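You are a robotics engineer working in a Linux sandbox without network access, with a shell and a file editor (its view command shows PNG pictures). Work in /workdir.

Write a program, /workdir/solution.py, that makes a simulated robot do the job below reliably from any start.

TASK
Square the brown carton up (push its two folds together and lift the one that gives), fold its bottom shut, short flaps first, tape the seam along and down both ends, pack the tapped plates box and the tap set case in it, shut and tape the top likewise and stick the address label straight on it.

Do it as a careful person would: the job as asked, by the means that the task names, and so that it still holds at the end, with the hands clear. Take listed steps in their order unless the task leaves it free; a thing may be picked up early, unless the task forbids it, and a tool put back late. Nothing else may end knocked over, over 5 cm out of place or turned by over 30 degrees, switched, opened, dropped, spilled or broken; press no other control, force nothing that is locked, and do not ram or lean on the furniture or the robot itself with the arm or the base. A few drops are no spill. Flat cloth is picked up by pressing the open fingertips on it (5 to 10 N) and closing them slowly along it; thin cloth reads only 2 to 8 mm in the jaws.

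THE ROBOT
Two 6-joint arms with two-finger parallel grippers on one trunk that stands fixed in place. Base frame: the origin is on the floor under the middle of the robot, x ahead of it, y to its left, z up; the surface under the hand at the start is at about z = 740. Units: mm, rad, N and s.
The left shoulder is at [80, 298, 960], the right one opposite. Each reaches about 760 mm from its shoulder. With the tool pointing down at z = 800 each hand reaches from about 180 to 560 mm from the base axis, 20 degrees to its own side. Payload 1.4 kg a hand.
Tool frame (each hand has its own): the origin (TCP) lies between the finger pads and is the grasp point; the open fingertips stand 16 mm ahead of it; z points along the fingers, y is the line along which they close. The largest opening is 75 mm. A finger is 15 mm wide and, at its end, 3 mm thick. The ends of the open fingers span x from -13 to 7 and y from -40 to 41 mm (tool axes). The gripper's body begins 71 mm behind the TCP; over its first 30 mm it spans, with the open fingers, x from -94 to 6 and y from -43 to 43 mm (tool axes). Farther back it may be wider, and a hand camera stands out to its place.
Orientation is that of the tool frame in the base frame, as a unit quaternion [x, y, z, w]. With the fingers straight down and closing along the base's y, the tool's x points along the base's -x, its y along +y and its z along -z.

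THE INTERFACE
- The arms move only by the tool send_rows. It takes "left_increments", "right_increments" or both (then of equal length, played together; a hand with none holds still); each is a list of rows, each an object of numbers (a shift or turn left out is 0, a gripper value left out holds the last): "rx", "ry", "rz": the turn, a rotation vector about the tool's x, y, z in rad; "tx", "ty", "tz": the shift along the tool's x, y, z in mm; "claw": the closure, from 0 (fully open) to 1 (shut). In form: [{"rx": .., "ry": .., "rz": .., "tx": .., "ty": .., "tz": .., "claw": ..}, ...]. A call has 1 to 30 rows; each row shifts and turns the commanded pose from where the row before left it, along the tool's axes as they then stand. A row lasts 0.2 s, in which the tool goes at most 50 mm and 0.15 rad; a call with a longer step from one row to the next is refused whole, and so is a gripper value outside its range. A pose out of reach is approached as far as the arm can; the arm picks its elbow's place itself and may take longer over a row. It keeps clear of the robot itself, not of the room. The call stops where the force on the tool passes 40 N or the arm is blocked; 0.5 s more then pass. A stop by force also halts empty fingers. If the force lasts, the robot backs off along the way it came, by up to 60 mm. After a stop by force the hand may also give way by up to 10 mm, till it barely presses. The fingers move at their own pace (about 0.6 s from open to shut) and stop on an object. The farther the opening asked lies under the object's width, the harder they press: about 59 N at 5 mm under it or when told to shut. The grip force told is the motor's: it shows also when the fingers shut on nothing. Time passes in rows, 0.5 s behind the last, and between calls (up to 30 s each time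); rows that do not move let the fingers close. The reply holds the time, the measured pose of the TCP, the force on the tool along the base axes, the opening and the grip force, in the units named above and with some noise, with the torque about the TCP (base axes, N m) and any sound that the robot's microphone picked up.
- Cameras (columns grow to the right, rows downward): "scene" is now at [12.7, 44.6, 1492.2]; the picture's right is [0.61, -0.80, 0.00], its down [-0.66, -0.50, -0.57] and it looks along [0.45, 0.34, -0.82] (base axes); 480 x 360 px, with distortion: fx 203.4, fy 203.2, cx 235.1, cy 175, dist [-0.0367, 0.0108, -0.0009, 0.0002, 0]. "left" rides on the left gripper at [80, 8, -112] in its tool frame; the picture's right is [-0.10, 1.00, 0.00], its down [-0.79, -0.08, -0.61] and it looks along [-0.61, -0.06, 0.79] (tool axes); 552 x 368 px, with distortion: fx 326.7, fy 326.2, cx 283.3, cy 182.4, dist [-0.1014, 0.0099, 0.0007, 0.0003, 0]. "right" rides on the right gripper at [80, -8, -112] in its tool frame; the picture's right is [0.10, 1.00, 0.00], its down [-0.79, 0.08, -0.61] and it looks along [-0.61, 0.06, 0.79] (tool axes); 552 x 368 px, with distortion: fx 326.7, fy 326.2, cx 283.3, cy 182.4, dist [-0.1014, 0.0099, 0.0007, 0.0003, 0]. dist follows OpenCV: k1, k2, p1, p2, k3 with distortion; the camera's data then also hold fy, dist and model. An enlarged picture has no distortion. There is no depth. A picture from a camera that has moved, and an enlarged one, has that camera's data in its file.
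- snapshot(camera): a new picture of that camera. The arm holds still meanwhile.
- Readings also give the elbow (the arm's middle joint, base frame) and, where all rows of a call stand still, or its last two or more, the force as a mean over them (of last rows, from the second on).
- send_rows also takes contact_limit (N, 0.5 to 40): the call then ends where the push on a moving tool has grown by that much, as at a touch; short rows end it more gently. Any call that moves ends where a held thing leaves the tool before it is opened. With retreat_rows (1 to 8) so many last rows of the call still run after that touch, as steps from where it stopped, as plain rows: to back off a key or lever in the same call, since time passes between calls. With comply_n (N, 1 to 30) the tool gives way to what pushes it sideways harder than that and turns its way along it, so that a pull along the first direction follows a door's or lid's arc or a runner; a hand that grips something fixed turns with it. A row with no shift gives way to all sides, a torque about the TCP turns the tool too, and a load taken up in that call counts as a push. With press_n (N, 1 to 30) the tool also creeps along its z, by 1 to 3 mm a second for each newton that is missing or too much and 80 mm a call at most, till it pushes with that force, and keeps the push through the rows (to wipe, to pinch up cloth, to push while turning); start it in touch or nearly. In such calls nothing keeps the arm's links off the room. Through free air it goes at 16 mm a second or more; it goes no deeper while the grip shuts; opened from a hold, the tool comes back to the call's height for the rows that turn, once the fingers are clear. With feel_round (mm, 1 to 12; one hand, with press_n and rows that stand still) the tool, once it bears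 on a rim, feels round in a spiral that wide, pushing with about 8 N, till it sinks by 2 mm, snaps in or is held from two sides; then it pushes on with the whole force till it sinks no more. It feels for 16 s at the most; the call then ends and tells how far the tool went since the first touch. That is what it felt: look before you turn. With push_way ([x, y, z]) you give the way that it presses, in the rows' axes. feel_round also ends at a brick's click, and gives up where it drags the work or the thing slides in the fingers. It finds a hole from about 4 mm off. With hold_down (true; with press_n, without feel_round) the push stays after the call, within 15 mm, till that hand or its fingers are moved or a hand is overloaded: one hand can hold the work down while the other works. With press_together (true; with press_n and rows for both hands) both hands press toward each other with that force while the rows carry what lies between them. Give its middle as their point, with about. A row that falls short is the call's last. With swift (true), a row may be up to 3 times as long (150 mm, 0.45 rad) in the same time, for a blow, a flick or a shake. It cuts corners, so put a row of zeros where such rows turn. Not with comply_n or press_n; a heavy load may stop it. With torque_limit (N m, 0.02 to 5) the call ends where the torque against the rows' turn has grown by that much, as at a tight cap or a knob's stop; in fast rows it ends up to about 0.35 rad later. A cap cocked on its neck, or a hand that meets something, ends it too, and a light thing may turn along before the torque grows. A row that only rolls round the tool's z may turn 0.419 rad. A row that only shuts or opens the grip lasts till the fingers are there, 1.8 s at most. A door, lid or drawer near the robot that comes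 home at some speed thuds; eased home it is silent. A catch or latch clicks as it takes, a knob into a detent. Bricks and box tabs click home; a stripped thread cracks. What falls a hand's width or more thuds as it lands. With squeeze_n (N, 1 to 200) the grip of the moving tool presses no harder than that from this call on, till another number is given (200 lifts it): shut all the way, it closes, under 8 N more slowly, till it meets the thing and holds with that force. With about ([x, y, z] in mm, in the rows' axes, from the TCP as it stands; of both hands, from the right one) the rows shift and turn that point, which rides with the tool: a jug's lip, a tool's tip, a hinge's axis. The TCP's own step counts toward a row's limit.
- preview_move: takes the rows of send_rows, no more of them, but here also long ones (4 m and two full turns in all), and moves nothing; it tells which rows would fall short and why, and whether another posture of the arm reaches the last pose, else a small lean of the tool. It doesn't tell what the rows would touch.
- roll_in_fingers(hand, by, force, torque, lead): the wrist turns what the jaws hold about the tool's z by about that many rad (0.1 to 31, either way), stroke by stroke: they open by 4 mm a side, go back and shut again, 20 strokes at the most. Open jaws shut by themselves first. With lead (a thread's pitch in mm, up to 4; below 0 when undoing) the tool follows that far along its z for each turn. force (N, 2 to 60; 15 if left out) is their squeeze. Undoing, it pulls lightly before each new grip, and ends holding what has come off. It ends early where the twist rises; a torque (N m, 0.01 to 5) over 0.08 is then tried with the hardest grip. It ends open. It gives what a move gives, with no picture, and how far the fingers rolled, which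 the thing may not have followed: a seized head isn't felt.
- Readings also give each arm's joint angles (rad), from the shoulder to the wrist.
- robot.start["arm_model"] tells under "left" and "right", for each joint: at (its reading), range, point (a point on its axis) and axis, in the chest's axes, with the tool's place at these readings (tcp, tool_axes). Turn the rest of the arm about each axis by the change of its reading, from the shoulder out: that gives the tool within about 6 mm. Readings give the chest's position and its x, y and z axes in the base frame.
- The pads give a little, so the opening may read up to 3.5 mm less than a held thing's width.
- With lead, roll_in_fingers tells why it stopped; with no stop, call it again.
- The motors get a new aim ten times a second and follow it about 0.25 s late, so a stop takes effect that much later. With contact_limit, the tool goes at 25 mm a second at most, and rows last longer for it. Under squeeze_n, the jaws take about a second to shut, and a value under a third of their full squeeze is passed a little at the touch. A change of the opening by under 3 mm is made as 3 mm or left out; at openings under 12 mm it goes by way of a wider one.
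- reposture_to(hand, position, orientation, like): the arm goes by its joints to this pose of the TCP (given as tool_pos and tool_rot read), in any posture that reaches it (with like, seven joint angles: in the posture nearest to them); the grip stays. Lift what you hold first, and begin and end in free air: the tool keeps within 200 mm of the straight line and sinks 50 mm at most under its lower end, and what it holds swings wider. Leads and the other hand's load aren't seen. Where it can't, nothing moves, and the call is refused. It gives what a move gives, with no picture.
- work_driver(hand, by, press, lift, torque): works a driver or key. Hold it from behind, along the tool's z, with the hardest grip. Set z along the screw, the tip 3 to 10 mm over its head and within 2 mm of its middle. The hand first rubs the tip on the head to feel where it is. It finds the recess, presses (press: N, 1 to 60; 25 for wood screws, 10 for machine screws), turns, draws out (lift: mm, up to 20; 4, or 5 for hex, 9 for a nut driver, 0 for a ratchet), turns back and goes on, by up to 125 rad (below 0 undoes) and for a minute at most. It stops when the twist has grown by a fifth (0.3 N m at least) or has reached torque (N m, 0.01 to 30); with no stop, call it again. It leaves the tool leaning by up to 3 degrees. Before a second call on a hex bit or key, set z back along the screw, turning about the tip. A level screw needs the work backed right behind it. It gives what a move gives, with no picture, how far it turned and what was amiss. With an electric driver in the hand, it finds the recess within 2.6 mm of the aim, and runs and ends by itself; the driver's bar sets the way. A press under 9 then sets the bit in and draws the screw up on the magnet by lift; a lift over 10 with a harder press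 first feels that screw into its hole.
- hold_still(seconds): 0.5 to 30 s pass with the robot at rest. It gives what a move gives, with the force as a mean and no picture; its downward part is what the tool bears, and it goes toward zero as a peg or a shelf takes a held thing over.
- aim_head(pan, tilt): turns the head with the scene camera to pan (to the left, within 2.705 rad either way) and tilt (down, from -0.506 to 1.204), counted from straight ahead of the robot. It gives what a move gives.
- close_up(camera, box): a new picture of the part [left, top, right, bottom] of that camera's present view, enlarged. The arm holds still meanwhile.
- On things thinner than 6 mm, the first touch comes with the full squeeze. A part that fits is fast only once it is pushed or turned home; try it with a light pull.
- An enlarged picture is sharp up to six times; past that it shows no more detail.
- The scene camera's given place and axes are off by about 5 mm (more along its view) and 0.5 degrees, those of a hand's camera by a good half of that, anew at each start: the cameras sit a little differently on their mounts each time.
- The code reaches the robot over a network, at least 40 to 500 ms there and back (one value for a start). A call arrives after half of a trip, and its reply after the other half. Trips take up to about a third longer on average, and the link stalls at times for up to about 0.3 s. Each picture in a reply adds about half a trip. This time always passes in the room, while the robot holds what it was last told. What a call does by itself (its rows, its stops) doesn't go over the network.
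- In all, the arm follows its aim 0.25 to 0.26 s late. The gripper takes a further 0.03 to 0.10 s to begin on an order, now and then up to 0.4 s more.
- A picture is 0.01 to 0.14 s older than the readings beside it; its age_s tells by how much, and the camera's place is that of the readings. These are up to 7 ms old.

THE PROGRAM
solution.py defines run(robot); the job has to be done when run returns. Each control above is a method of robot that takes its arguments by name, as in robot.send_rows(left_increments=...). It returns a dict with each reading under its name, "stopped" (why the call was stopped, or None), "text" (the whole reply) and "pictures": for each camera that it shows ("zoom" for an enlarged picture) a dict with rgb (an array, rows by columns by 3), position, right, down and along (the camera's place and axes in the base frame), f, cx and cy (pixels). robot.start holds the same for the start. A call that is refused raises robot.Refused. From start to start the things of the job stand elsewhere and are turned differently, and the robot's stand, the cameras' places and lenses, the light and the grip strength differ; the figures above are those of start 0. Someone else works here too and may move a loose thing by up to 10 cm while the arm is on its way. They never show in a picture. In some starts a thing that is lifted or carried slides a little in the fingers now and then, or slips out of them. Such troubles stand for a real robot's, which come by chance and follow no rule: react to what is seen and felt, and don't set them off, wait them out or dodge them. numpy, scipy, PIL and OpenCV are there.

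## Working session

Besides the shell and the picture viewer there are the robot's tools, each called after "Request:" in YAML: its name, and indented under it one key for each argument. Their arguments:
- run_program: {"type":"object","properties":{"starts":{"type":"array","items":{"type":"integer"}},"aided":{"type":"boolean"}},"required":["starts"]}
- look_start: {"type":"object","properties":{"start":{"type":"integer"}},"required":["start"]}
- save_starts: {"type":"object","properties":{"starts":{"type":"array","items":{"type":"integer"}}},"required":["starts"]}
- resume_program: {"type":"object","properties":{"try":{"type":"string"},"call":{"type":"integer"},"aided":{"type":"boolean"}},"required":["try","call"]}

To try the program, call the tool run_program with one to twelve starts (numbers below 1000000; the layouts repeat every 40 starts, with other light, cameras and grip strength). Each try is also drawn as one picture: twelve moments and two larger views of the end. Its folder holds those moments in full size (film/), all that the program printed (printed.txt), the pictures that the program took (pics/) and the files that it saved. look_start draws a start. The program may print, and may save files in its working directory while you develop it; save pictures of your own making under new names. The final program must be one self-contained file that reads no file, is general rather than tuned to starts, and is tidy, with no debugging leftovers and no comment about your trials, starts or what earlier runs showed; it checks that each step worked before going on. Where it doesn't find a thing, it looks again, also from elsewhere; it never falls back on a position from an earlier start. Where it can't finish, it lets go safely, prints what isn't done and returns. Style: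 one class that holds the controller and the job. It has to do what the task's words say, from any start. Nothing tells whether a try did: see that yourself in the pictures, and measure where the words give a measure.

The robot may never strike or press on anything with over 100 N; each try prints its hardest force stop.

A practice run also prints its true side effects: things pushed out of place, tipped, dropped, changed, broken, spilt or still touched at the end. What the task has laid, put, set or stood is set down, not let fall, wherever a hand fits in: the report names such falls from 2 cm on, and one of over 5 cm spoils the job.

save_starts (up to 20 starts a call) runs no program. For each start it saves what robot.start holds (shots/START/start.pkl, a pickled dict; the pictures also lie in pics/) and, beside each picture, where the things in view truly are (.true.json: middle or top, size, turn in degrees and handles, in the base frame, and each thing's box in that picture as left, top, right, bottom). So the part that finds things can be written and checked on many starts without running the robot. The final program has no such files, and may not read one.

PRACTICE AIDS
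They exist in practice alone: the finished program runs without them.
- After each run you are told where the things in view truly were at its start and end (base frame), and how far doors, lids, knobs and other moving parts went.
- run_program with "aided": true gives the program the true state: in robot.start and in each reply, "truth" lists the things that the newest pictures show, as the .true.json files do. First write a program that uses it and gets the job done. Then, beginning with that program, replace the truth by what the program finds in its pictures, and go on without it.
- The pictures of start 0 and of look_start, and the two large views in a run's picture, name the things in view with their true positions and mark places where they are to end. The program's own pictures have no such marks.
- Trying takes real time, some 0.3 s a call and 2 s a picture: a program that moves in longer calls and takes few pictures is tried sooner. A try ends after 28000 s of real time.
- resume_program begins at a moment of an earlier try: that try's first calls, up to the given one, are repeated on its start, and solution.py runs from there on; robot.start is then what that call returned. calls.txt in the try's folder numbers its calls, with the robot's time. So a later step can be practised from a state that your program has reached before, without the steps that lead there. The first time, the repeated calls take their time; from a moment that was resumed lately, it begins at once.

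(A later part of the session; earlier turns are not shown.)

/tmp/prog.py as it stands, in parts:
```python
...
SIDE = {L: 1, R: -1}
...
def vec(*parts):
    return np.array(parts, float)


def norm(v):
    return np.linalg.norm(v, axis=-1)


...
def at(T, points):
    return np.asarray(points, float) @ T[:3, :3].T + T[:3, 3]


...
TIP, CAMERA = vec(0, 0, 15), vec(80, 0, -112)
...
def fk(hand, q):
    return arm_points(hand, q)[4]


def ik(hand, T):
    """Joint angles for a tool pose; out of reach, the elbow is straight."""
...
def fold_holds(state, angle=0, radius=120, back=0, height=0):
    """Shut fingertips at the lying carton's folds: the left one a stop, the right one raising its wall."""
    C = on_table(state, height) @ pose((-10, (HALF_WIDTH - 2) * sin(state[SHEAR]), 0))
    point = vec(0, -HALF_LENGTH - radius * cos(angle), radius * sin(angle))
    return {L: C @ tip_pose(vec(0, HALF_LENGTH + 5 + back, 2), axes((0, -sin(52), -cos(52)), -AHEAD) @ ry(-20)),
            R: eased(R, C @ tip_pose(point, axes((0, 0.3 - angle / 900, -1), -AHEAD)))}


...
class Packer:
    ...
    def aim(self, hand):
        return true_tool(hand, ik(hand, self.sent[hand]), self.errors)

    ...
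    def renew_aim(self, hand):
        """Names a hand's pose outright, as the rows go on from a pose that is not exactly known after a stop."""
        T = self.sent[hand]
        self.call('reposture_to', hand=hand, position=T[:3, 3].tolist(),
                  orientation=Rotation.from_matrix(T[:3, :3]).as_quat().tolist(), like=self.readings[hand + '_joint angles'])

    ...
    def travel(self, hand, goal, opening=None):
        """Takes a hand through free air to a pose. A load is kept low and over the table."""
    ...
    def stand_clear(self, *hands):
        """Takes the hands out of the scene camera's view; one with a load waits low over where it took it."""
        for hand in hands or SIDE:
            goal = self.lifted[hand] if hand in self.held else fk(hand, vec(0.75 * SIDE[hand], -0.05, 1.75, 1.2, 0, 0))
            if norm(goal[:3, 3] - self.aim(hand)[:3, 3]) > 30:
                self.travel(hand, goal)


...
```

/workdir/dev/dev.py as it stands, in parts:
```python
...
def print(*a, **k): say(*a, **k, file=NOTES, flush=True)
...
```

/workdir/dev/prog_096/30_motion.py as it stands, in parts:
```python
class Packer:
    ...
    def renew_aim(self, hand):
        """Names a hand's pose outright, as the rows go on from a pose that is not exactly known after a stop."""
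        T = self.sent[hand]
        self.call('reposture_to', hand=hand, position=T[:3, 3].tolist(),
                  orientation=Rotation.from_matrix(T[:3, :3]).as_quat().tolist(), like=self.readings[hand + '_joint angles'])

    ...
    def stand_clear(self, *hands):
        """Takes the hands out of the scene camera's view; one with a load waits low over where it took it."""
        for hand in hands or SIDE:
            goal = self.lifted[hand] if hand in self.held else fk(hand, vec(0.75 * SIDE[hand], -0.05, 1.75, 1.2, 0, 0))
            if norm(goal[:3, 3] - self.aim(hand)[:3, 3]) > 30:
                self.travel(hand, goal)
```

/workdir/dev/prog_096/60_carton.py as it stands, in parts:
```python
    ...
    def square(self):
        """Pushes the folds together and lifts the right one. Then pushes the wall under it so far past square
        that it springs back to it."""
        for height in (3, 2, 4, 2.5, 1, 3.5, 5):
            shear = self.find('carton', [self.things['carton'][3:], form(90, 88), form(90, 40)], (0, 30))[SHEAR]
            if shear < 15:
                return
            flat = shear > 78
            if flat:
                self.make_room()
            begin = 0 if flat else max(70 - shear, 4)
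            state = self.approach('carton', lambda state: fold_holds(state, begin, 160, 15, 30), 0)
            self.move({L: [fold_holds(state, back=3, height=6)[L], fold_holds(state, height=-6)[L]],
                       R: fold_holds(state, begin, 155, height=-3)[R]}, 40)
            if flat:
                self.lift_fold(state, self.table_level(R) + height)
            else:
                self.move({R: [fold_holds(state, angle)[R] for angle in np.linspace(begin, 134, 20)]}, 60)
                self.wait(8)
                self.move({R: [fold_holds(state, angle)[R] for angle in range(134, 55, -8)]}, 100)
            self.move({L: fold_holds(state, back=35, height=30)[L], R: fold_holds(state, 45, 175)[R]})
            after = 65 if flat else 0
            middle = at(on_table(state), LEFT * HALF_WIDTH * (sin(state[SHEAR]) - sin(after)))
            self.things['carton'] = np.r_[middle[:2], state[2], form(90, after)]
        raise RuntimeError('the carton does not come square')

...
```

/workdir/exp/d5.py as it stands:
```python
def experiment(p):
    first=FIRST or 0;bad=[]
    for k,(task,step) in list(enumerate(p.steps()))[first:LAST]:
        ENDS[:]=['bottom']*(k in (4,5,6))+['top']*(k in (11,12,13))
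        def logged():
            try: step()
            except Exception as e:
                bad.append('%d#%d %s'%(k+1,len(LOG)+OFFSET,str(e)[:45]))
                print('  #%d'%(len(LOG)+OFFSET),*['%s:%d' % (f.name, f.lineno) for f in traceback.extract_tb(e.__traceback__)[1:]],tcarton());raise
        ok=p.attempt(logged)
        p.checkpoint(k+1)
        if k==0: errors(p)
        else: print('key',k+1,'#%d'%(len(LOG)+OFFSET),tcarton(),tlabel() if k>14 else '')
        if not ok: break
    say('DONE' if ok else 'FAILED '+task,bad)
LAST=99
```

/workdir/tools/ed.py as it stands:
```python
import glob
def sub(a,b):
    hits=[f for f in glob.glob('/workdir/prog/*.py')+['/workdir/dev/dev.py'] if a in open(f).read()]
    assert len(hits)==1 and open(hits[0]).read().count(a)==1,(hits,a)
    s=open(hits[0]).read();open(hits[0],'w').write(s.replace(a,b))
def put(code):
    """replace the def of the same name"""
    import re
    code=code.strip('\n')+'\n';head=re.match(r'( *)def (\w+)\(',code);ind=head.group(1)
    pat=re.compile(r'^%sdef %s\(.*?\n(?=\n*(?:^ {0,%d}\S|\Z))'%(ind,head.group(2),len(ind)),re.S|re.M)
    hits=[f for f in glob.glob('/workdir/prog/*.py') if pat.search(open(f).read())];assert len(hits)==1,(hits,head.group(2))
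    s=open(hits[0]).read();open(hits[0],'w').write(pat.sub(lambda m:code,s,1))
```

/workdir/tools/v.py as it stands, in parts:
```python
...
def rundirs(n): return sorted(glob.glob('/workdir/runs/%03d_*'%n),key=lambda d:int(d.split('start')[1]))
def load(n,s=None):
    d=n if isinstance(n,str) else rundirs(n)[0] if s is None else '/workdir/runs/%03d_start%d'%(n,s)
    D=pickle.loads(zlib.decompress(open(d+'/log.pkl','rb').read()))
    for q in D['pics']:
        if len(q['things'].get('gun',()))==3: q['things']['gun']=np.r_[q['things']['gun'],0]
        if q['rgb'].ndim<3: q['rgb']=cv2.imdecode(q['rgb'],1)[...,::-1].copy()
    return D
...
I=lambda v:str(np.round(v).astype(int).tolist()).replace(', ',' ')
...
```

```bash
cd /workdir; grep -n "renew_aim" prog/*; cat > tools/off.py <<'E'
exec(open('/workdir/tools/v.py').read())
# aim minus tool at the end of travels, by step
for run in map(int,sys.argv[1:]):
  for d in rundirs(run):
    D=pickle.loads(zlib.decompress(open(d+'/log.pkl','rb').read()));G=D['log'];o={}
    for i,l in enumerate(G[:-1]):
        if l['who'][-1]=='travel' and 'stand_clear' not in l['who'] and 'logged' in l['who']:
            step=sum(v[0]<=i for k,v in D['saved'].items() if isinstance(k,int))+1
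            h=max(SIDE,key=lambda h:norm(l['aim'][h][:3,3]-G[i+1]['aim'][h][:3,3]))
            if step in (2,5,12): o.setdefault((h,step),[]).append(np.r_[at(G[i+1]['aim'][h],TIP)-at(l['tool'][h],TIP),(ik(h,G[i+1]['aim'][h])-ik(h,l['tool'][h]))[1:3]*1000])
    print(d[-3:],*['%s%d%s'%(h[0],s,I(np.median(v,0))) for (h,s),v in sorted(o.items())])
E
python3 tools/off.py 96; cat prog/40_look.py
```

```text
prog/30_motion.py:107:    def renew_aim(self, hand):
prog/90_job.py:26:            self.renew_aim(hand)
t80 l2[-2 -1 0 1 5] r2[1 2 0 6 -7] r5[1 2 -1 9 -13] r12[-1 1 -2 2 1]
t81 l2[0 0 0 5 2] r2[-1 1 0 -1 7] r5[1 1 -4 5 7] r12[-2 -1 0 -8 15]
t82 l2[-1 0 2 -4 4] r2[0 2 0 0 2] r5[-3 0 0 -13 22] r12[-2 1 0 -10 19]
t83 l2[-3 -1 0 -3 8] r2[-1 1 -2 4 6] r5[1 0 -2 5 0] r12[0 1 -4 4 11]
t84 l2[0 -1 0 4 4] r2[-1 0 0 -2 1] r5[1 2 0 14 -23] r12[0 -2 0 -1 3]
t85 l2[0 0 1 -4 -6] r2[0 0 0 -1 4] r5[-2 -3 -1 -10 22] r12[-1 -1 -1 -10 22]
t86 l2[0 0 -1 2 1] r2[0 0 0 0 -1] r5[-2 1 -3 -14 38] r12[-3 2 -2 -7 19]
t87 l2[0 0 -1 2 0] r2[0 0 0 4 -3] r5[-1 1 -1 -2 6] r12[-2 1 0 -3 3]
t88 l2[0 -1 0 1 1] r2[0 1 -1 6 -3] r5[-1 1 -2 -18 40] r12[-1 2 -3 -1 13]
t89 l2[0 -1 -1 4 3] r2[-2 1 2 -7 6] r5[0 -1 2 19 -45] r12[0 -2 -3 11 -8]
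t90 l2[1 1 0 3 -7] r2[1 1 -1 8 -5] r5[-2 4 1 -5 8] r12[-4 3 1 -17 25]
104 l2[-1 0 -1 4 2] r2[-1 0 -2 3 4] r5[-4 -1 -1 -28 54] r12[-2 -3 0 -20 37]

    # Looking

    def picture(self, camera, box=None):
        """A new picture, with the camera's true pose and the part that the arms hide."""
        if box:
            shot = self.call('close_up', camera=camera, box=box)['pictures']['zoom']
        else:
            shot = self.call('snapshot', camera=camera)['pictures'][camera]
        given = pose(shot['position'], np.column_stack([shot['right'], shot['down'], shot['along']]))
        picture = {'rgb': np.asarray(shot['rgb']), 'given': given, 'pose': given @ nudge(self.errors[camera + ' camera']),
                   'focus': vec(shot['f'], shot.get('fy', shot['f'])), 'middle': vec(shot['cx'], shot['cy']),
                   'dist': shot.get('dist', np.zeros(5))}
        if camera == 'scene':
            return dict(picture, hidden=discs(picture, np.vstack([self.balls(hand) for hand in SIDE]), 16))
        picture['pose'] = self.tool(camera) @ inv(self.read_pose(camera)) @ picture['pose']
        hidden = np.zeros(picture['rgb'].shape[:2], np.uint8)
        for finger in np.split(self.balls(camera)[:2 * len(FINGER), :3], 2):
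            outline = project(picture, finger[:, None] + 2 * CORNERS).reshape(-1, 2)
            cv2.fillConvexPoly(hidden, cv2.convexHull(np.int32(outline)), 1)
        return dict(picture, hidden=(hidden > 0) | silhouette(picture, placed(self.tool(camera), RAIL)))

    def view(self, points, margin=40):
        """An enlarged picture of the scene camera that holds the points."""
        pixels = project(self.scene, np.reshape(points, (-1, 1, 3)) + CORNERS * (margin, margin, 0)).reshape(-1, 2)
        size = vec(*self.scene['rgb'].shape[1::-1])
        half = size / 2 * np.clip((np.ptp(pixels, axis=0) / size).max(), 1 / 6, 1)
        middle = np.clip((pixels.min(0) + pixels.max(0)) / 2, half, size - half)
        return self.picture('scene', np.r_[middle - half, middle + half].round().astype(int).tolist())

    def spot(self, name, picture, middle, span, freedom=()):
        """A thing's state from a picture, within a span round the middle, and how well it fits."""
        alike = sum((bulk(other, self.things[other]) for other in SOUGHT[name][2] if other in self.things), [])
        hidden = picture['hidden'] | silhouette(picture, alike)
        if name == 'carton':
            hidden |= discs(picture, self.misleading, 4)
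        picture = dict(picture, hidden=hidden)
        solid = shape(name, np.r_[0, 0, 0, middle[3:]])
        if name in ('leaflet', 'label', 'tapped plates box'):
            state, fit = find_bright(picture, solid[0], middle, span)
            return state, fit + 0.25
        mask = colour_mask(picture, name, self.grey)
        guesses = [np.r_[find_coloured(picture, mask, solid, middle[:3], span), middle[3:]]] + [middle] * int(span[0] < 30)
        return max((fit_outline(picture, mask, lambda state: shape(name, state), guess, np.r_[30, 30, 15, freedom])
                    for guess in guesses), key=lambda pair: pair[1])

    def overview(self):
        """The whole table, or the side of it that the head is turned to."""
        middle = 1100 * self.pan
        half, far = (280, (700, middle, TABLE)) if self.pan else (510, (760, 0, 1020))
        return self.view([(220, middle - half, TABLE), (220, middle + half, TABLE), far], 10)

    def find(self, name, forms=None, freedom=()):
        """Seeks a thing where it should be, then all over the table and from several turns of the head.
        A lying carton has nearly the outline of a standing one, so its shading decides between those."""
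        def closely(states, favour=0):
            picture = self.view(corners(shape(name, states[0])))
            seen = [self.spot(name, picture, state, (20, 20, 10), freedom) for state in states]
            return [(state, fit, fit + favour + (shading_fit(picture, carton_solid(state)) if shaded else 0))
                    for state, fit in seen if fit > 0.7]

        self.stand_clear()
        middle, span, _ = SOUGHT[name]
        forms = forms or [self.things.get(name, middle)[3:]]
        shaded = name == 'carton' and len({rest[0] for rest in forms}) > 1
        found = closely([np.r_[self.things[name][:3], rest] for rest in forms], 0.05) if name in self.things else []
        for pan, enough in ((0, 0.88 + shaded), (0.35, 0), (-0.3, 0)):
            if any(fit > enough for _, fit, _ in found):
                break
            self.turn_head(pan)
            overview = self.overview()
            for rest in forms:
                seen = [self.spot(name, overview, np.r_[middle[:3] + UP * span * sector, rest], vec(1, 1, 0.25) * span)
                        for sector in (-0.75, -0.25, 0.25, 0.75)]
                for state, _ in sorted(seen, key=lambda pair: -pair[1])[:2]:
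                    state[2] = middle[2] + wrapped(state[2] - middle[2], 360 if name == 'gun' else 180)
                    found += closely([state])
        self.turn_head(0)
        if not found:
            raise RuntimeError(f'the {name} is not to be seen')
        self.things[name] = max(found, key=lambda sight: sight[2])[0]
        return self.things[name]

    def still_there(self, name, camera='scene'):
        """Whether a thing is where it was last seen. A hand's camera also sharpens that place."""
        before = self.things[name]
        picture = self.view(corners(shape(name, before))) if camera == 'scene' else self.picture(camera)
        state, fit = self.spot(name, picture, before, (12, 12, 8))
        if fit < 0.75 or norm((state - before)[:3] * (1, 1, 1.5)) > 10:
            return False
        if camera != 'scene':
            self.things[name] = state
        return True

    def approach(self, name, plan, opening, camera='scene'):
        """Takes hands to the poses that a plan gives for a thing's state, and anew if it is moved meanwhile.
        Where it cannot be told with the hands there, a second clear look at the same place decides."""
        confirmed = False
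        for _ in range(4):
            state = self.things[name]
            for hand, T in plan(state).items():
                self.travel(hand, eased(hand, T), opening)
            if self.still_there(name, camera) or confirmed:
                return self.things[name]
            confirmed = norm((self.find(name) - state)[:3]) < 5
        raise RuntimeError(f'the {name} does not stay where it is seen')

    def turn_head(self, pan):
        if pan != self.pan:
            self.call('aim_head', pan=pan, tilt=0.95)
            self.pan, self.scene = pan, self.picture('scene')

    def survey(self):
        def brown(part, plane):
            pixels = np.argwhere(colour_mask(overview, 'carton', self.grey) & part)[:, ::-1]
            return np.pad(on_plane(overview, pixels, plane), ((0, 0), (0, 1)))

        self.turn_head(0)
        self.stand_clear()
        overview = self.overview()
        self.grey, self.edge = table_colour(overview), table_edge(overview)
        leaflet = shape('leaflet', self.find('leaflet'))
        self.misleading = brown(silhouette(overview, leaflet), leaflet[0][0])
        for name in list(SOUGHT)[1:]:
            self.find(name)
        table = [(pose((self.edge + 1005, 0, TABLE)), vec(1000, 2000, 0))] + carton_solid(self.things['carton'])
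        self.misleading = np.r_[self.misleading, brown(~silhouette(overview, table, 4), pose(UP * TABLE))]

    def outlooks(self, hand, plane, count):
        """Poses from which a hand's camera sees the middle of a plane, each unlike the others."""
        solid, poses = self.obstacles() + TABLE_TOP, []
        for _ in range(1000):
            eye = self.random.uniform((200, -100, 880), (560, 420, 1160)) * (1, SIDE[hand], 1)
            sight = unit(plane[:3, 3] - eye)
            T = tip_pose(eye, axes(sight, AHEAD) @ rz(self.random.uniform(0, 360)) @ ry(24), CAMERA)
            if (sight @ plane[:3, 2] < -0.55 and 150 < norm(plane[:3, 3] - eye) < 480 and self.slack(hand, T) > 10
                    and gap(self.balls(hand, T, 75), solid) > 55):
                poses.append(T)
        if len(poses) <= count:
            return poses
        joints = np.array([ik(hand, T) for T in poses]) * (2, 2, 2, 1.5, 1.5, 0.7)
        chosen = [np.argmax(norm(joints - joints.mean(0)))]
        while len(chosen) < count:
            chosen.append(np.argmax(cdist(joints, joints[chosen]).min(1)))
        return [poses[k] for k in chosen]

    def views_from(self, hand, T, sheets):
        """What a hand's camera sees of the printed sheets from a pose."""
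        self.travel(hand, T, 75)
        self.wait(0.5)
        picture, read = self.picture(hand), self.read_pose(hand)
        rounds = ((3, 36), (1.5, 8), (1, 5)) if len(sheets) == 1 else ((1.2, 16), (0.8, 5))
        seen = {name: pixels for name, sheet in sheets.items() if (pixels := sighting(sheet, picture, rounds))}
        return [{'hand': hand, 'joints': ik(hand, read), 'seen': seen,
                 'picture': dict(picture, pose=inv(read) @ picture['given'])}] if seen else []

    def calibrate(self):
        """Finds the errors of the arms and the cameras' mounts from printed things that all the cameras see."""
        self.survey()
        sheets, views = {}, []
        for tour in ({'leaflet': 7}, {'label': 4, 'tap set case': 4}):
            for name in tour:
                B, half = shape(name, self.things[name])[0]
                sheets[name] = self.view(corners([(B, half)]), 15), B @ pose(UP * half[2]), half - 8
            for hand in SIDE:
                poses = [T for name, count in tour.items() for T in self.outlooks(hand, sheets[name][1], count)]
                for T in sorted(poses, key=lambda T: ik(hand, T)[5]):
                    views += self.views_from(hand, T, sheets)
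                self.stand_clear(hand)
            self.errors = adjustment(sheets, views)
            self.survey()
```

```bash
cd /workdir; cat dev/dev.py | head -70; cat > /tmp/a.py <<'E'
exec(open('/workdir/tools/v.py').read())
for s in (82,104):
  D=load(96,s);G=D['log']
  print(s,[i+1 for i,l in enumerate(G) if l['control']=='reposture_to'])
  for i,l in enumerate(G[:-1]):
    if 'crease_short' in l['who'] and l['control']=='send_rows' and i>450 and ('fold' not in l['who'] or 'fold' not in G[i-1]['who']) and l['who'][-2]!='crease_short' or (l['who'][-2:]==['crease_short','travel'] and i>450):
        h=R;print(i+1,l['who'][-2:],I(at(G[i+1]['aim'][h],TIP)-at(l['tool'][h],TIP)),I((ik(h,G[i+1]['aim'][h])-ik(h,l['tool'][h]))*1000),np.round(ik(h,l['tool'][h]),2).tolist())
E
python3 /tmp/a.py
```

```text
import base64, pickle, time, traceback, zlib
np.set_printoptions(precision=1, suppress=True, linewidth=200)
VERBOSE, ENDS = 0, []
say, NOTES = print, open('notes.txt', 'w')
def print(*a, **k): say(*a, **k, file=NOTES, flush=True)
KEEP = {}
LOG, TRUTH, SAVED, PICS = [], {}, {}, []


def note_truth(reply):
    for t in reply.get('truth') or []:
        TRUTH[t['name'].replace('brown carton ', '')] = dict(t, n=len(LOG))


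class Dev(Packer):
    def call(self, control, **arguments):
        reply = super().call(control, **arguments)
        who = [f.name for f in traceback.extract_stack() if f.name not in ('call', 'play', 'run', '<module>')][-5:]
        LOG.append(dict({k: v for k, v in reply.items() if k != 'pictures'}, control=control, who=who,
                        tool={h: self.tool(h) for h in SIDE}, aim={h: self.aim(h) for h in SIDE}))
        note_truth(reply)
        if control in ('send_rows', 'hold_still'):
            extra = [l for l in reply['text'].split('\n') if not l.startswith(('time_s', 'left_', 'right_', 'chest', 'head p', 'stop', 'heard: rip', 'heard: snap')) and 'joints allow' not in l]
            if extra or reply['stopped']:
                print('  #%d' % (len(LOG) + OFFSET), who[-3:], (reply['stopped'] or '')[:110], [e[:150] for e in extra])
        return reply

    def picture(self, camera, box=None):
        p = super().picture(camera, box)
        PICS.append(dict(p, camera=camera, n=len(LOG) + OFFSET, things={k: v.copy() for k, v in self.things.items()}, read={h: self.read_pose(h) for h in SIDE}, tool={h: self.tool(h) for h in SIDE}, truth=dict(TRUTH)))
        return p

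    def spot(self, name, picture, middle, span, freedom=()):
        state, fit = super().spot(name, picture, middle, span, freedom)
        for q in PICS[::-1]:
            if q['rgb'] is picture['rgb']:
                q.setdefault('spots', []).append((name, state.copy(), fit, middle.copy(), span, freedom));break
        self.last_spot = state, fit
        return state, fit

    def still_there(self, name, camera='scene'):
        before = self.things[name]
        ok = super().still_there(name, camera)
        d = (self.last_spot[0] - before)[:3]
        if VERBOSE or not ok or norm(d) > 5 or self.last_spot[1] < .85: print('  there?', name[:6], camera, ok, d, '%.2f' % self.last_spot[1], 'pic', len(PICS) - 1)
        return ok

    def checkpoint(self, key):
        SAVED[key] = (len(LOG) + OFFSET, pickle.dumps(dict({k: v for k, v in self.__dict__.items() if k not in ('robot', 'readings')}, truth={k: dict(v, n=-1) for k, v in TRUTH.items()})),
                      {k: v for k, v in self.readings.items() if k not in ('pictures', 'truth', 'arm_model')})


def tflaps(end):
    return [round(TRUTH.get(k + ' ' + end + ' flap', {}).get('now', -99)) for k in ('front', 'back', 'left', 'right')]


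def tcarton():
    try:
        fresh = lambda k: TRUTH.get(k, {}).get('n') == len(LOG)
        a, b = ('left wall', 'right wall') if fresh('left wall') and fresh('right wall') else ('brown carton', 'back wall')
        wall = [abs(TRUTH[k]['now'] - 180 * (k[0] == 'b')) for k in ('left wall', 'right wall', 'back wall') if fresh(k)]
        c = TRUTH['brown carton']
        return '%s yaw %.0f tilt %.0f wall %s %s%s' % (np.add(TRUTH[a]['centre'], TRUTH[b]['centre']) / 2, wrapped(c['yaw'] + 90, 180), c['tilt'], wall[:1], ' '.join(str(tflaps(e)) for e in ENDS), ' STALE' * (not (fresh(a) and fresh(b))))
    except KeyError:
        return ''


def run(robot):
82 [538, 539]
505 ['approach', 'travel'] [-6 0 1] [-18 -15 12 4 8 -11] [-0.73, -0.04, 1.74, 1.2, -0.01, 0.01]
506 ['approach', 'travel'] [-4 2 1] [5 -17 24 -9 3 7] [0.4, 0.67, 1.1, 1.02, 0.23, -0.58]
508 ['pinch_flaps', 'move'] [-5 1 0] [5 -17 30 -15 1 9] [0.4, 0.7, 1.32, 0.77, 0.23, -0.58]
509 ['pinch_flaps', 'grip'] [-5 1 0] [4 -17 30 -15 1 9] [0.4, 0.7, 1.32, 0.77, 0.23, -0.58]
510 ['pinch_flaps', 'grip'] [-2 0 1] [3 -19 29 -19 -6 1] [0.4, 0.7, 1.32, 0.77, 0.24, -0.57]
511 ['carry_to_work', 'move'] [-2 0 1] [6 -20 29 -23 -16 17] [0.41, 0.67, 1.38, 0.75, 0.24, -0.56]
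512 ['relax', 'move'] [-1 0 0] [4 -15 26 -23 -12 2] [0.4, 0.69, 1.35, 0.77, 0.25, -0.56]
513 ['leave_flaps', 'grip'] [-4 0 0] [6 -21 33 -19 -6 8] [0.4, 0.69, 1.35, 0.77, 0.25, -0.56]
514 ['leave_flaps', 'move'] [-4 1 3] [5 -27 33 -17 0 10] [0.41, 0.64, 1.15, 1.0, 0.23, -0.55]
515 ['crease_short', 'travel'] [-5 1 0] [2 -26 46 -21 6 5] [0.3, 0.86, 0.95, 1.0, 0.26, -0.65]
516 ['push_on', 'move'] [-7 2 2] [4 -31 47 -18 9 9] [0.33, 0.78, 1.06, 0.97, 0.28, -0.61]
540 ['approach', 'travel'] [1 0 0] [0 0 0 -3 1 0] [-0.75, -0.05, 1.75, 1.2, -0.0, 0.0]
542 ['pinch_flaps', 'move'] [1 0 0] [0 0 0 -3 1 0] [-0.75, -0.05, 1.75, 1.2, -0.0, 0.0]
543 ['pinch_flaps', 'grip'] [1 0 0] [0 0 0 -3 1 0] [-0.75, -0.05, 1.75, 1.2, -0.0, 0.0]
544 ['carry_to_work', 'move'] [1 0 0] [0 0 0 -3 1 0] [-0.75, -0.05, 1.75, 1.2, -0.0, 0.0]
545 ['crease_short', 'travel'] [1 1 0] [0 5 -8 2 1 -1] [0.31, 0.81, 1.03, 0.97, 0.26, -0.64]
546 ['push_on', 'move'] [1 2 1] [1 2 -6 0 3 0] [0.34, 0.76, 1.1, 0.96, 0.28, -0.6]
557 ['relax', 'move'] [1 1 1] [2 3 -6 0 -3 2] [0.41, 0.61, 1.19, 0.98, 0.23, -0.54]
558 ['leave_flaps', 'grip'] [1 1 1] [2 3 -6 0 -3 2] [0.41, 0.61, 1.19, 0.98, 0.23, -0.54]
559 ['leave_flaps', 'move'] [1 1 1] [2 3 -6 0 -3 2] [0.41, 0.61, 1.19, 0.98, 0.23, -0.54]
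104 []
525 ['approach', 'travel'] [-6 0 -3] [-19 -17 26 -8 9 -5] [-0.73, -0.03, 1.72, 1.21, -0.01, 0.01]
526 ['approach', 'travel'] [-1 -1 -3] [-1 -14 34 -26 -1 6] [0.41, 0.67, 1.09, 1.04, 0.24, -0.58]
528 ['pinch_flaps', 'move'] [-1 -2 -3] [-2 -14 36 -30 -2 6] [0.41, 0.7, 1.32, 0.79, 0.24, -0.58]
529 ['pinch_flaps', 'grip'] [-1 -2 -3] [-2 -14 36 -30 -2 6] [0.41, 0.7, 1.32, 0.79, 0.24, -0.58]
530 ['pinch_flaps', 'grip'] [0 -2 -2] [-4 -14 35 -31 1 -1] [0.41, 0.7, 1.32, 0.79, 0.24, -0.58]
531 ['carry_to_work', 'move'] [0 -2 -2] [-3 -11 30 -31 -5 12] [0.42, 0.66, 1.38, 0.76, 0.23, -0.55]
532 ['relax', 'move'] [0 -2 0] [-1 -11 21 -17 -6 5] [0.42, 0.67, 1.36, 0.77, 0.24, -0.56]
533 ['leave_flaps', 'grip'] [-2 -2 -2] [-3 -12 29 -20 -1 7] [0.42, 0.67, 1.35, 0.78, 0.23, -0.56]
534 ['leave_flaps', 'move'] [-1 -2 0] [-4 -17 28 -19 1 13] [0.42, 0.63, 1.16, 1.0, 0.22, -0.55]
535 ['crease_short', 'travel'] [-2 -3 0] [-5 -20 37 -20 -2 5] [0.31, 0.85, 0.97, 1.0, 0.26, -0.65]
536 ['push_on', 'move'] [-3 -1 0] [-3 -14 27 -12 8 7] [0.33, 0.76, 1.09, 0.96, 0.27, -0.61]
557 ['relax', 'move'] [-2 -2 -1] [-1 -20 37 -25 -5 6] [0.41, 0.64, 1.15, 1.01, 0.23, -0.55]
558 ['leave_flaps', 'grip'] [-2 -2 -1] [-1 -20 37 -25 -5 6] [0.41, 0.64, 1.15, 1.01, 0.23, -0.55]
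559 ['leave_flaps', 'move'] [-2 -2 -1] [-1 -20 37 -25 -5 6] [0.41, 0.64, 1.15, 1.01, 0.23, -0.55]
```

```bash
cd /workdir; cat > tools/park.py <<'E'
exec(open('/workdir/tools/v.py').read())
# aim minus tool at the parking pose over time
for d in rundirs(int(sys.argv[1]))[:int(sys.argv[2])]:
  D=pickle.loads(zlib.decompress(open(d+'/log.pkl','rb').read()));G=D['log']
  print(d[-3:],'renewed',[i+1 for i,l in enumerate(G) if l['control']=='reposture_to'][::2][:8])
  for h in SIDE:
    P=fk(h,vec(0.75*SIDE[h],-0.05,1.75,1.2,0,0));o=[];last=-99
    for i,l in enumerate(G[:-1]):
      if l['who'][-2:]==['stand_clear','travel'] and norm(l['tool'][h][:3,3]-P[:3,3])<20 and norm(l['aim'][h][:3,3]-P[:3,3])>30 and i>last+70:
        last=i;o.append('%d%s'%(i+1,I(at(G[i+1]['aim'][h],TIP)-at(l['tool'][h],TIP))))
    print('  ',h[0],*o)
E
python3 tools/park.py 96 12
```

```text
t80 renewed [460]
   l 3[1 0 0] 103[0 0 0] 180[-2 -1 2] 260[-1 -1 0] 357[-2 -1 0] 459[1 1 0] 565[-1 1 1] 657[1 0 0]
   r 4[1 -1 -1] 128[0 1 1] 202[0 0 0] 298[1 1 -2] 382[-1 1 -3] 457[-1 1 0] 566[-1 1 -1] 640[-2 3 0]
t81 renewed [207]
   l 3[0 2 3] 105[0 -1 1] 186[-3 -1 1] 261[0 2 -1] 355[-3 3 -3] 439[-4 2 -2] 513[-3 1 -1] 625[-2 5 0]
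   r 4[0 -2 0] 130[-6 -1 1] 204[0 1 -1] 288[-1 1 0] 374[-1 2 0] 451[-2 3 -2] 543[-1 3 -3] 636[-3 1 -3]
t82 renewed [538]
   l 3[0 1 0] 103[-2 0 0] 175[-2 -2 1] 290[-3 0 0] 399[-5 -3 3] 485[-5 -1 2] 560[-1 0 1] 643[-2 0 0]
   r 4[1 -1 1] 128[-1 2 -2] 222[-1 -1 -1] 327[-7 0 -1] 409[-3 1 1] 535[-7 -1 -2] 653[1 -2 1]
t83 renewed []
   l 3[3 -1 0] 105[0 -1 2] 189[-1 -1 0] 268[0 2 0] 364[0 0 1] 446[-1 1 2] 528[-3 1 0] 619[-2 0 1]
   r 4[2 0 -2] 130[1 -1 2] 202[0 1 -1] 306[0 1 -1] 389[0 -1 -4] 492[-2 0 -3] 581[-2 -1 -4]
t84 renewed [174, 513, 535]
   l 3[1 1 1] 103[-1 -1 0] 197[-2 1 0] 275[-3 -1 0] 368[-5 1 1] 452[-6 1 1] 534[-1 -2 -1] 638[-3 0 0] 732[-2 2 1]
   r 4[0 1 1] 129[0 -1 0] 210[-1 0 0] 287[0 1 0] 369[-2 2 -2] 440[-1 3 0] 532[0 -1 -1] 639[0 1 1] 714[-1 2 -1]
t85 renewed []
   l 3[4 -1 -1] 105[1 0 2] 181[1 1 1] 286[1 2 1] 397[2 3 0] 480[1 2 -3] 566[0 1 -1] 663[1 2 0]
   r 4[-1 -1 0] 131[0 -2 0] 219[-1 -2 -1] 324[0 -3 -5] 407[-3 -2 -1] 529[-6 -4 -3] 619[-5 -1 -3]
t86 renewed [158]
   l 3[0 0 0] 106[0 -1 1] 193[0 -1 2] 271[0 0 1] 368[-1 -1 2] 463[-1 0 1] 547[0 2 0] 644[-1 2 2]
   r 4[0 3 1] 131[-1 -1 3] 206[0 -1 -2] 308[0 -1 -1] 379[-1 1 0] 510[-3 -1 -1] 601[0 1 -2]
t87 renewed [154]
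   l 3[1 0 0] 102[0 0 -1] 176[0 -1 1] 249[-1 0 0] 332[-1 0 -1] 416[-2 -1 1] 490[0 0 0] 601[-2 1 0]
   r 4[1 0 0] 127[-2 3 -1] 208[-2 0 1] 297[-2 1 1] 404[-1 1 2] 521[-2 0 2] 611[-3 -1 2]
t88 renewed []
   l 3[-1 1 0] 103[-1 -1 1] 191[-1 -2 3] 268[-2 -2 2] 366[-1 0 2] 460[0 1 2] 542[-2 -1 0] 638[-1 -1 2]
   r 4[-1 -1 0] 128[-2 1 0] 204[-2 0 0] 306[-1 1 1] 390[0 1 -3] 507[0 2 -3] 595[1 0 -1]
t89 renewed []
   l 3[1 -1 1] 102[1 0 0] 184[-1 0 0] 264[2 1 0] 361[1 2 -2] 439[1 0 0] 510[2 0 1] 592[0 1 0] 683[2 0 1]
   r 4[1 0 1] 127[0 -1 0] 206[0 -2 2] 303[5 -4 4] 377[2 -5 3] 451[1 -3 3] 556[0 -2 0] 645[3 -1 0]
t90 renewed []
   l 3[-1 2 0] 103[0 0 0] 184[-5 3 3] 281[-4 2 -3] 386[-5 1 -1] 470[-3 3 -2] 570[-4 3 -2] 664[-4 5 -3]
   r 4[-1 -3 1] 128[2 -2 -3] 204[-2 0 3] 282[-1 3 -1] 396[-5 -1 0] 529[-3 2 1] 626[-6 1 1]
104 renewed []
   l 3[0 1 1] 103[-1 -1 1] 188[0 1 0] 296[-2 0 -1] 416[-2 3 -1] 506[-1 3 -3] 606[-4 3 -3] 705[-3 2 -3]
   r 4[0 1 -1] 128[-2 0 0] 201[-2 0 0] 297[-3 0 0] 371[-5 1 -3] 451[-6 1 -3] 561[-7 0 -3] 662[-8 -1 -2]
```

```bash
cd /workdir; cat > /tmp/e.py <<'E'
exec(open('tools/ed.py').read())
sub('''            if norm(goal[:3, 3] - self.aim(hand)[:3, 3]) > 30:
                self.travel(hand, goal)
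''','''            if norm(goal[:3, 3] - self.aim(hand)[:3, 3]) > 30:
                self.travel(hand, goal)
                if hand not in self.held:
                    self.renew_aim(hand)
''')
sub('''        for hand in SIDE:
            self.stand_clear(hand)
            self.renew_aim(hand)
''','''        self.stand_clear()
''')
sub('''"""Names a hand's pose outright, as the rows go on from a pose that is not exactly known after a stop."""''','''"""Names a hand's pose outright. Rows are steps, so their errors add up, and a stop leaves one behind."""''')
E
python3 /tmp/e.py; cat > tools/fo.py <<'E'
exec(open('/workdir/tools/v.py').read())
# the greatest force at the end of a call, by function
A={}
for run in map(int,sys.argv[1:]):
  for d in rundirs(run):
    D=pickle.loads(zlib.decompress(open(d+'/log.pkl','rb').read()));m={}
    for l in D['log']:
        if 'left_wrist_force' not in l: continue
        w=[x for x in l['who'] if x not in('move','push_on','wait','grip','relax','logged','works','attempt','<lambda>','<listcomp>')]
        for h in SIDE:
            k=('>'.join(w[-2:]),h[0]);m[k]=max(m.get(k,0),norm(vec(*l[h+'_wrist_force'])))
    for k,v in m.items(): A.setdefault(k,[]).append(round(v))
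for k,v in A.items():
    if max(v)>17: print(k,sorted(v))
E
python3 tools/fo.py 95 96; cat prog/50_handling.py prog/70_tape.py prog/80_pack.py prog/85_label.py
```

```text
('make_room>slide', 'r') [4, 4, 4, 5, 5, 6, 6, 7, 7, 7, 8, 8, 8, 9, 9, 11, 11, 14, 14, 16, 18]
('square', 'l') [7, 8, 9, 9, 10, 10, 10, 11, 11, 12, 12, 12, 12, 14, 14, 14, 14, 15, 16, 16, 17, 20]
('square>lift_fold', 'l') [8, 10, 10, 11, 11, 11, 11, 11, 12, 12, 12, 12, 12, 12, 12, 12, 12, 14, 14, 15, 21, 22]
('square>lift_fold', 'r') [8, 8, 9, 9, 9, 9, 9, 9, 9, 9, 9, 9, 9, 9, 9, 10, 10, 10, 10, 13, 24, 26]
('run_tape>bear_down', 'l') [25, 25, 25, 26, 26, 26, 26, 26, 26, 26, 26, 26, 26, 26, 27, 27, 27, 27, 27, 28, 28]
('run_tape>travel', 'l') [20, 22, 22, 22, 22, 22, 22, 22, 23, 23, 23, 23, 23, 23, 23, 24, 24, 24, 24, 24, 24]
('run_tape>roll', 'l') [25, 26, 26, 26, 26, 26, 27, 27, 27, 27, 27, 27, 27, 27, 27, 27, 28, 28, 28, 28, 28]
('press_label', 'r') [10, 11, 11, 11, 11, 12, 13, 14, 14, 14, 14, 14, 14, 14, 15, 15, 16, 17, 17, 19, 19]

    # Picking and placing

    def pick(self, hand, name, grips, squeeze=200):
        """Lifts a thing by the handiest of some grips, and gives the state in which it lay."""
        def above(state):
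            nonlocal grip
            grip = max(grips, key=lambda grip: self.grip_room(hand, name, state, grip))
            if self.grip_room(hand, name, state, grip) < -10:
                raise RuntimeError(f'the {name} is out of reach')
            return {hand: shifted(frame(name, state) @ grip @ pose((30, 0, 0)), UP * 80)}

        width, grip = GRIP_WIDTH[name], None
        opening = min(width + 30, 72)
        for _ in range(3):
            F = frame(name, self.approach(name, above, 75, hand))
            self.move({hand: [eased(hand, shifted(F @ grip, UP * 45)), F @ grip]}, 70, {hand: opening})
            if 0.45 * width < self.grip(hand, 0, squeeze) < width + 3:
                self.held[hand] = name, grip
                state = self.things.pop(name)
                self.lifted[hand] = self.holding(hand, shifted(F, UP * 42))
                self.move({hand: self.lifted[hand]}, 90)
                return state
            self.grip(hand, opening)
            self.move({hand: eased(hand, shifted(F @ grip, UP * 60))})
            self.find(name)
        raise RuntimeError(f'the {name} cannot be gripped')

    def grip_room(self, hand, name, state, grip):
        T = frame(name, state) @ grip
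        return min(self.room(hand, [T, shifted(T, UP * 55)], GRIP_WIDTH[name] + 20, self.obstacles(name)), 16)

    def holding(self, hand, F, force=(0, 0, 0)):
        """The command that puts the frame of what a hand holds at F, pushing there with a force."""
        name, grip = self.held[hand]
        weight = (at(F, GUN_MIDDLE), UP * GUN_WEIGHT) if name == 'gun' else (F[:3, 3], UP * ITEM_WEIGHT)
        return loaded(hand, F @ grip, weight, (F[:3, 3], vec(*force)))

    def put(self, hand, state):
        """Sets what a hand holds down on the table. If it has slid in the fingers, it is felt to get there early."""
        name, grip = self.held[hand]
        F = frame(name, state)
        self.travel(hand, self.holding(hand, shifted(F, UP * 40)))
        for T in [self.holding(hand, shifted(F, UP * height)) for height in (32, 24, 16, 8)] + [F @ grip]:
            if self.readings[hand + '_wrist_force'][2] < 14:
                self.move({hand: T}, 40)
        self.release(hand, state)

    def release(self, hand, state):
        self.grip(hand, self.opening(hand) + 20)
        self.things[self.held.pop(hand)[0]] = state
        self.move({hand: shifted(self.aim(hand), UP * 55)})

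    def parking_place(self, name, zone):
        """A place at the left for the item in the left hand, clear of a zone of balls."""
        others = self.obstacles()

        def merit(state):
            solid = shape(name, state)
            return min(gap(zone, solid) - 30, gap(balls_of(solid), others) - 30,
                       self.grip_room(L, name, state, self.held[L][1])) - abs(state[1]) / 200

        return max((vec(x, y, yaw) for y in range(300, 541, 40) for x in (360, 400, 440) for yaw in (0, 180)), key=merit)

    def park(self, name, zone):
        self.pick(L, name, [item_grip(name, end, offset, pitch) for offset in (0, 20, -20)
                            for pitch in (0, 15, -15, 30) for end in (0, 180)], ITEM_SQUEEZE)
        self.put(L, self.parking_place(name, zone))

    # Taping

    def gun_rest(self, way=lambda state: []):
        """A place for the gun in the hand beside the work, turned so that the hand can take it either way round,
        and can go through the poses that way gives for it."""
        others = self.obstacles('carton') + [(on_table(self.work_spot()), vec(170, 130, 100))]

        def merit(state):
            now, *later = (min(self.slack(R, shifted(gun_frame(state) @ grip, UP * height)) for height in (0, 80))
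                           for grip in (self.held[R][1], TAPING_GRIP, *CARRYING_GRIPS[:2]))
            now = min(now, gap(balls_of(bulk('gun', state), 40), others) - 15, *(self.slack(R, T) for T in way(state)))
            return min(now, 3), min(now, *later)

        return max((vec(x, y, yaw, 0) for x in (400, 430, 460) for y in (-330, -355, -380) for yaw in range(-60, 181, 10)),
                   key=merit)

    def find_gun(self):
        """The gun's state. If it has fallen upside down, it is turned over first."""
        for _ in range(3):
            state = self.find('gun', [(0,), (180,)])
            if not state[ROLL]:
                return state
            self.turn_gun_over()
        raise RuntimeError('the gun stays upside down')

    def turn_gun_over(self):
        """Lifts the gun by its handle in a light grip, so that it swings nose down, and lays it down the other way."""
        def way(state):
            return [shifted(gun_frame(state) @ pose(rot=ry(55 * part)) @ gun_grip(-20, hanging * part, end), -UP * 4 * part)
                    for part in np.linspace(1, 0, 6)]

        self.pick(R, 'gun', [shifted(gun_grip(-20, pitch, end), UP * 8)
                             for pitch in (180, 165, 195, 150, 210) for end in (0, 180)], 10)
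        end = 0 if self.held[R][1][1, 1] > 0 else 180
        self.move({R: [eased(R, shifted(self.aim(R), UP * height)) for height in (80, 160, 240)]}, 60)
        self.grip(R, 0)
        hanging = min(range(40, 141, 5), key=lambda pitch: (self.tool(R) @ inv(gun_grip(-20, pitch, end)))[2, 0])
        self.held[R] = 'gun', gun_grip(-20, 0, end)
        state = self.gun_rest(way)
        self.held[R] = 'gun', gun_grip(-20, hanging, end)
        self.travel(R, shifted(way(state)[0], UP * 35))
        self.move({R: way(state)[0]}, 40)
        self.grip(R, 0, 10)
        self.move({R: way(state)}, 50)
        self.release(R, state)

    def take_gun(self):
        """Takes the gun for taping. Where the wrist cannot turn that far as the gun lies, it is laid anew."""
        for _ in range(3):
            state = self.find_gun()
            if self.gun_home is None:
                self.gun_home = state
            if self.grip_room(R, 'gun', state, TAPING_GRIP) > 10:
                break
            self.pick(R, 'gun', CARRYING_GRIPS)
            self.put(R, self.gun_rest())
        self.pick(R, 'gun', [TAPING_GRIP])

    def return_gun(self):
        for _ in range(4):
            state = self.find_gun()
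            if norm((state - self.gun_home)[:2]) < 18 and abs(wrapped(state[2] - self.gun_home[2])) < 8:
                return
            both = [grip for grip in CARRYING_GRIPS
                    if min(self.grip_room(R, 'gun', place, grip) for place in (state, self.gun_home)) > 4]
            self.pick(R, 'gun', both or CARRYING_GRIPS)
            self.put(R, self.gun_home if both else self.gun_rest())
        raise RuntimeError('the gun does not come back to its place')

    def run_tape(self):
        """Rolls the tape up one end of the carton, along the seam and down the other end, and cuts it."""
        def gun(along, height, slope, ahead=0, down=0):
            return self.holding(R, gun_on(state, along, height, slope), rz(state[2]) @ (0, ahead, -down))

        def roll(*stations, speed=30):
            """Gives how far along the seam and how high the roller has got."""
            self.heard = ''
            self.move({R: [gun(*station) for station in stations]}, speed)
            return (inv(lid(state)) @ self.tool(R) @ inv(self.held[R][1]))[1:3, 3]

        wall = HALF_LENGTH + CARD / 2 + ROLLER
        state = self.approach('carton', lambda state: {L: seam_hold(state, 65)}, 50)
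        self.move({L: seam_hold(state, 40, 2)}, 40)
        self.bear_down(L, lambda force: seam_hold(state, 3, force), 20)
        self.travel(R, gun(-wall - 20, 0, 96))
        roll((-wall - 20, -58, 96), speed=80)
        roll((-wall, -58, 96, 7.5))
        roll((-wall, -12, 96, 7.5))
        lag = -88 - roll((-wall, -2, 96, 1), (-wall, 32, 96), (-88, 32, 95))[0]
        _, level = roll((lag - 88, 32, 95), (lag - 88, ROLLER, 95), (lag - 92, ROLLER, 95, 0, 9))
        if level < -3:
            raise RuntimeError('the roller does not get onto the carton')
        roll((lag - 45, level, 95, 0, 7.5))
        self.move({L: [seam_hold(state, 0), shifted(seam_hold(state, 45), rz(state[2]) @ LEFT * 40)]}, 80)
        self.travel(L, side_hold(state, 35), 24)
        self.move({L: side_hold(state, 0)}, 40)
        self.bear_down(L, lambda force: side_hold(state, 0, force), 24)
        lag = 85 - roll((0, level, 85, 0, 7.5), (50, level, 65, 0, 7.5), (85, level, 54, 0, 7.5))[0]
        roll((lag + 104, level, 47, 0, 7.5), (lag + 112, level - 2, 45, 0, 3))
        for out in (12, 22, 32):
            if roll((wall + out, level - 8, 43), (wall + out, level - 28, 43))[1] < level - 15:
                break
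        else:
            raise RuntimeError("the roller does not get over the carton's edge")
        face = roll((wall, level - 28, 43, -2))[0]
        end = 2 * level - 95 - roll((face, level - 27, 43, -6.5))[1]
        roll((face, end, 43, -6.5), speed=20)
        for slope in (50, 58, 66, 74):
            roll((face, end, slope, -3))
            if 'snap' in self.heard:
                break
        roll((wall + 35, -58, 55), (wall + 35, 45, 55), speed=80)
        self.move({L: [side_hold(state, 0), side_hold(state, 35)]}, 60)
        state[UPPER] = 90
        self.stand_clear(L)

    def tape(self):
        lower = self.things['carton'][LOWER]
        for _ in range(3):
            self.find('carton', [form(upper=(fold, fold, 90, 90), lower=lower) for fold in (LONG_REST, 90)])
            shut = self.taped()
            self.things['carton'][UPPER][:2] = 90 if shut else LONG_REST
            if shut:
                return
            self.take_gun()
            self.run_tape()
            self.put(R, self.gun_rest())
        raise RuntimeError('the tape has a gap')

    def taped(self):
        """Whether tape lies along the whole seam and down both ends. A hand's camera looks at the far end."""
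        state = self.at_work()
        top = lid(state)
        near, far = (at(top, [(0, end * 104, -depth) for depth in (12, 30, 48)]) for end in (1, -1))
        seam = at(top, [(0, along, 0) for along in range(-90, 91, 15)])
        if not tape_shows(self.view(corners(carton_solid(state))), self.grey, np.r_[near, seam], top[:3, 0]):
            return False
        self.travel(R, end_outlook(state), 75)
        return tape_shows(self.picture(R), self.grey, far, top[:3, 0])

    # Packing

    def packed(self, name):
        """Whether the scene camera sees an item at its place in the carton."""
        state = self.find('carton')
        picture = self.view(corners(carton_solid(state)))
        red, _, blue = channels(picture, self.grey)
        share = (red - blue < 0.25)[silhouette(picture, [(in_carton(state, name), ITEMS[name] / 2)], -8)].mean()
        return share > 0.3

    def pack(self, name):
        if name not in self.things and self.packed(name):
            return
        self.at_work()
        grips = [item_grip(name, end, 15) for end in (0, 180)]
        state = self.find(name)
        if max(self.grip_room(L, name, state, grip) for grip in grips) < 8:
            self.park(name, balls_of(carton_solid(self.things['carton'])))
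        self.pick(L, name, grips, ITEM_SQUEEZE)
        self.held[L] = name, grips[0]
        state = self.approach('carton', lambda state: {L: self.holding(L, in_carton(state, name, 180))}, None)
        way = [eased(L, self.holding(L, in_carton(state, name, lift))) for lift in (180, 150, 120, 80, 20)]
        self.move({L: way}, 80)
        self.move({L: in_carton(state, name) @ grips[0]}, 25)
        self.grip(L, self.opening(L) + 8)
        del self.held[L]
        self.move({L: way[::-1]}, 80)
        if not self.packed(name):
            raise RuntimeError(f'the {name} is not in the carton')

    # Labelling

    def take_label(self):
        def near(state, grip, back=0, up=0):
            return frame('label', state) @ pose((-back, 0, up)) @ label_grip(*grip)

        def room(grip):
            poses = [near(state, grip, *by) for by in ((0, 0), (30, 8), (70, 100))]
            return min(self.room(L, poses, 30, self.obstacles('label') + TABLE_TOP), 14)

        state = self.find('label')
        grip = max(itertools.product(range(18, 51, 4), (1, -1)), key=room)
        state = self.approach('label', lambda state: {L: near(state, grip, 30, 8)}, 30)
        self.move({L: near(state, grip)}, 40)
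        self.grip(L, 0)
        self.move({L: [near(state, grip, *by) for by in ((10, 4), (30, 18), (55, 50), (70, 100))]}, 40)
        self.held[L], self.lifted[L] = ('label', label_grip(-14, grip[1])), self.aim(L)

    def stick_label(self):
        """Lays the label down from its far edge on, and holds it there while the fingers draw out from under it."""
        side = self.held[L][1][:3, 0] @ LEFT
        state = self.approach('carton', lambda state: {L: shifted(laying(state, side, 40), UP * 25)}, None)
        self.move({L: [laying(state, side, angle) for angle in range(40, -1, -8)]}, 30)
        self.travel(R, dabbing(state, -5, height=35), 0)
        self.move({R: dabbing(state, -5, force=7)}, 30)
        del self.held[L]
        self.move({L: [laying(state, side, 3)] * 4}, 30, {L: 14})
        self.move({L: [laying(state, side, 3, 35), laying(state, side, 30, 50)]}, 30)
        self.move({R: dabbing(state, -5, height=40)}, 80)
        self.misleading = np.r_[self.misleading, balls_of([(label_place(state), LABEL / 2 + (5, 5, 0))], 5)]

    def press_label(self):
        self.find('carton')
        state = self.approach('carton', lambda state: {R: dabbing(state, 0, height=40)}, 0)
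        self.move({R: [dabbing(state, along, across, *dab) for across in (0, -25, 25)
                       for along in (10, 29, 48, -10, -29, -48) for dab in ((12, 0), (0, 8), (0, 8), (0, 8), (12, 0))]}, 60)
        self.move({R: dabbing(state, -48, 25, 40)}, 80)
        place = label_place(self.find('carton'))
        middle = np.r_[place[:2, 3], bearing(place[:, 0])]
        seen, fit = find_bright(self.view(corners([(place, LABEL / 2)])), (pose(UP * place[2, 3]), LABEL / 2),
                                middle, (30, 30, 25))
        if fit < 0.45 or abs(seen[2] - middle[2]) > 6:
            raise RuntimeError('the label is not straight on the carton')

    def label(self):
        if L not in self.held:
            self.at_work()
            self.take_label()
        self.stick_label()
```

```bash
cd /workdir; cat > /tmp/e.py <<'E'
exec(open('tools/ed.py').read())
sub('fold_holds(state, height=-6)[L]','fold_holds(state, height=-5)[L]')
E
python3 /tmp/e.py; ./build exp/d5.py
```

```text
(no output)
```

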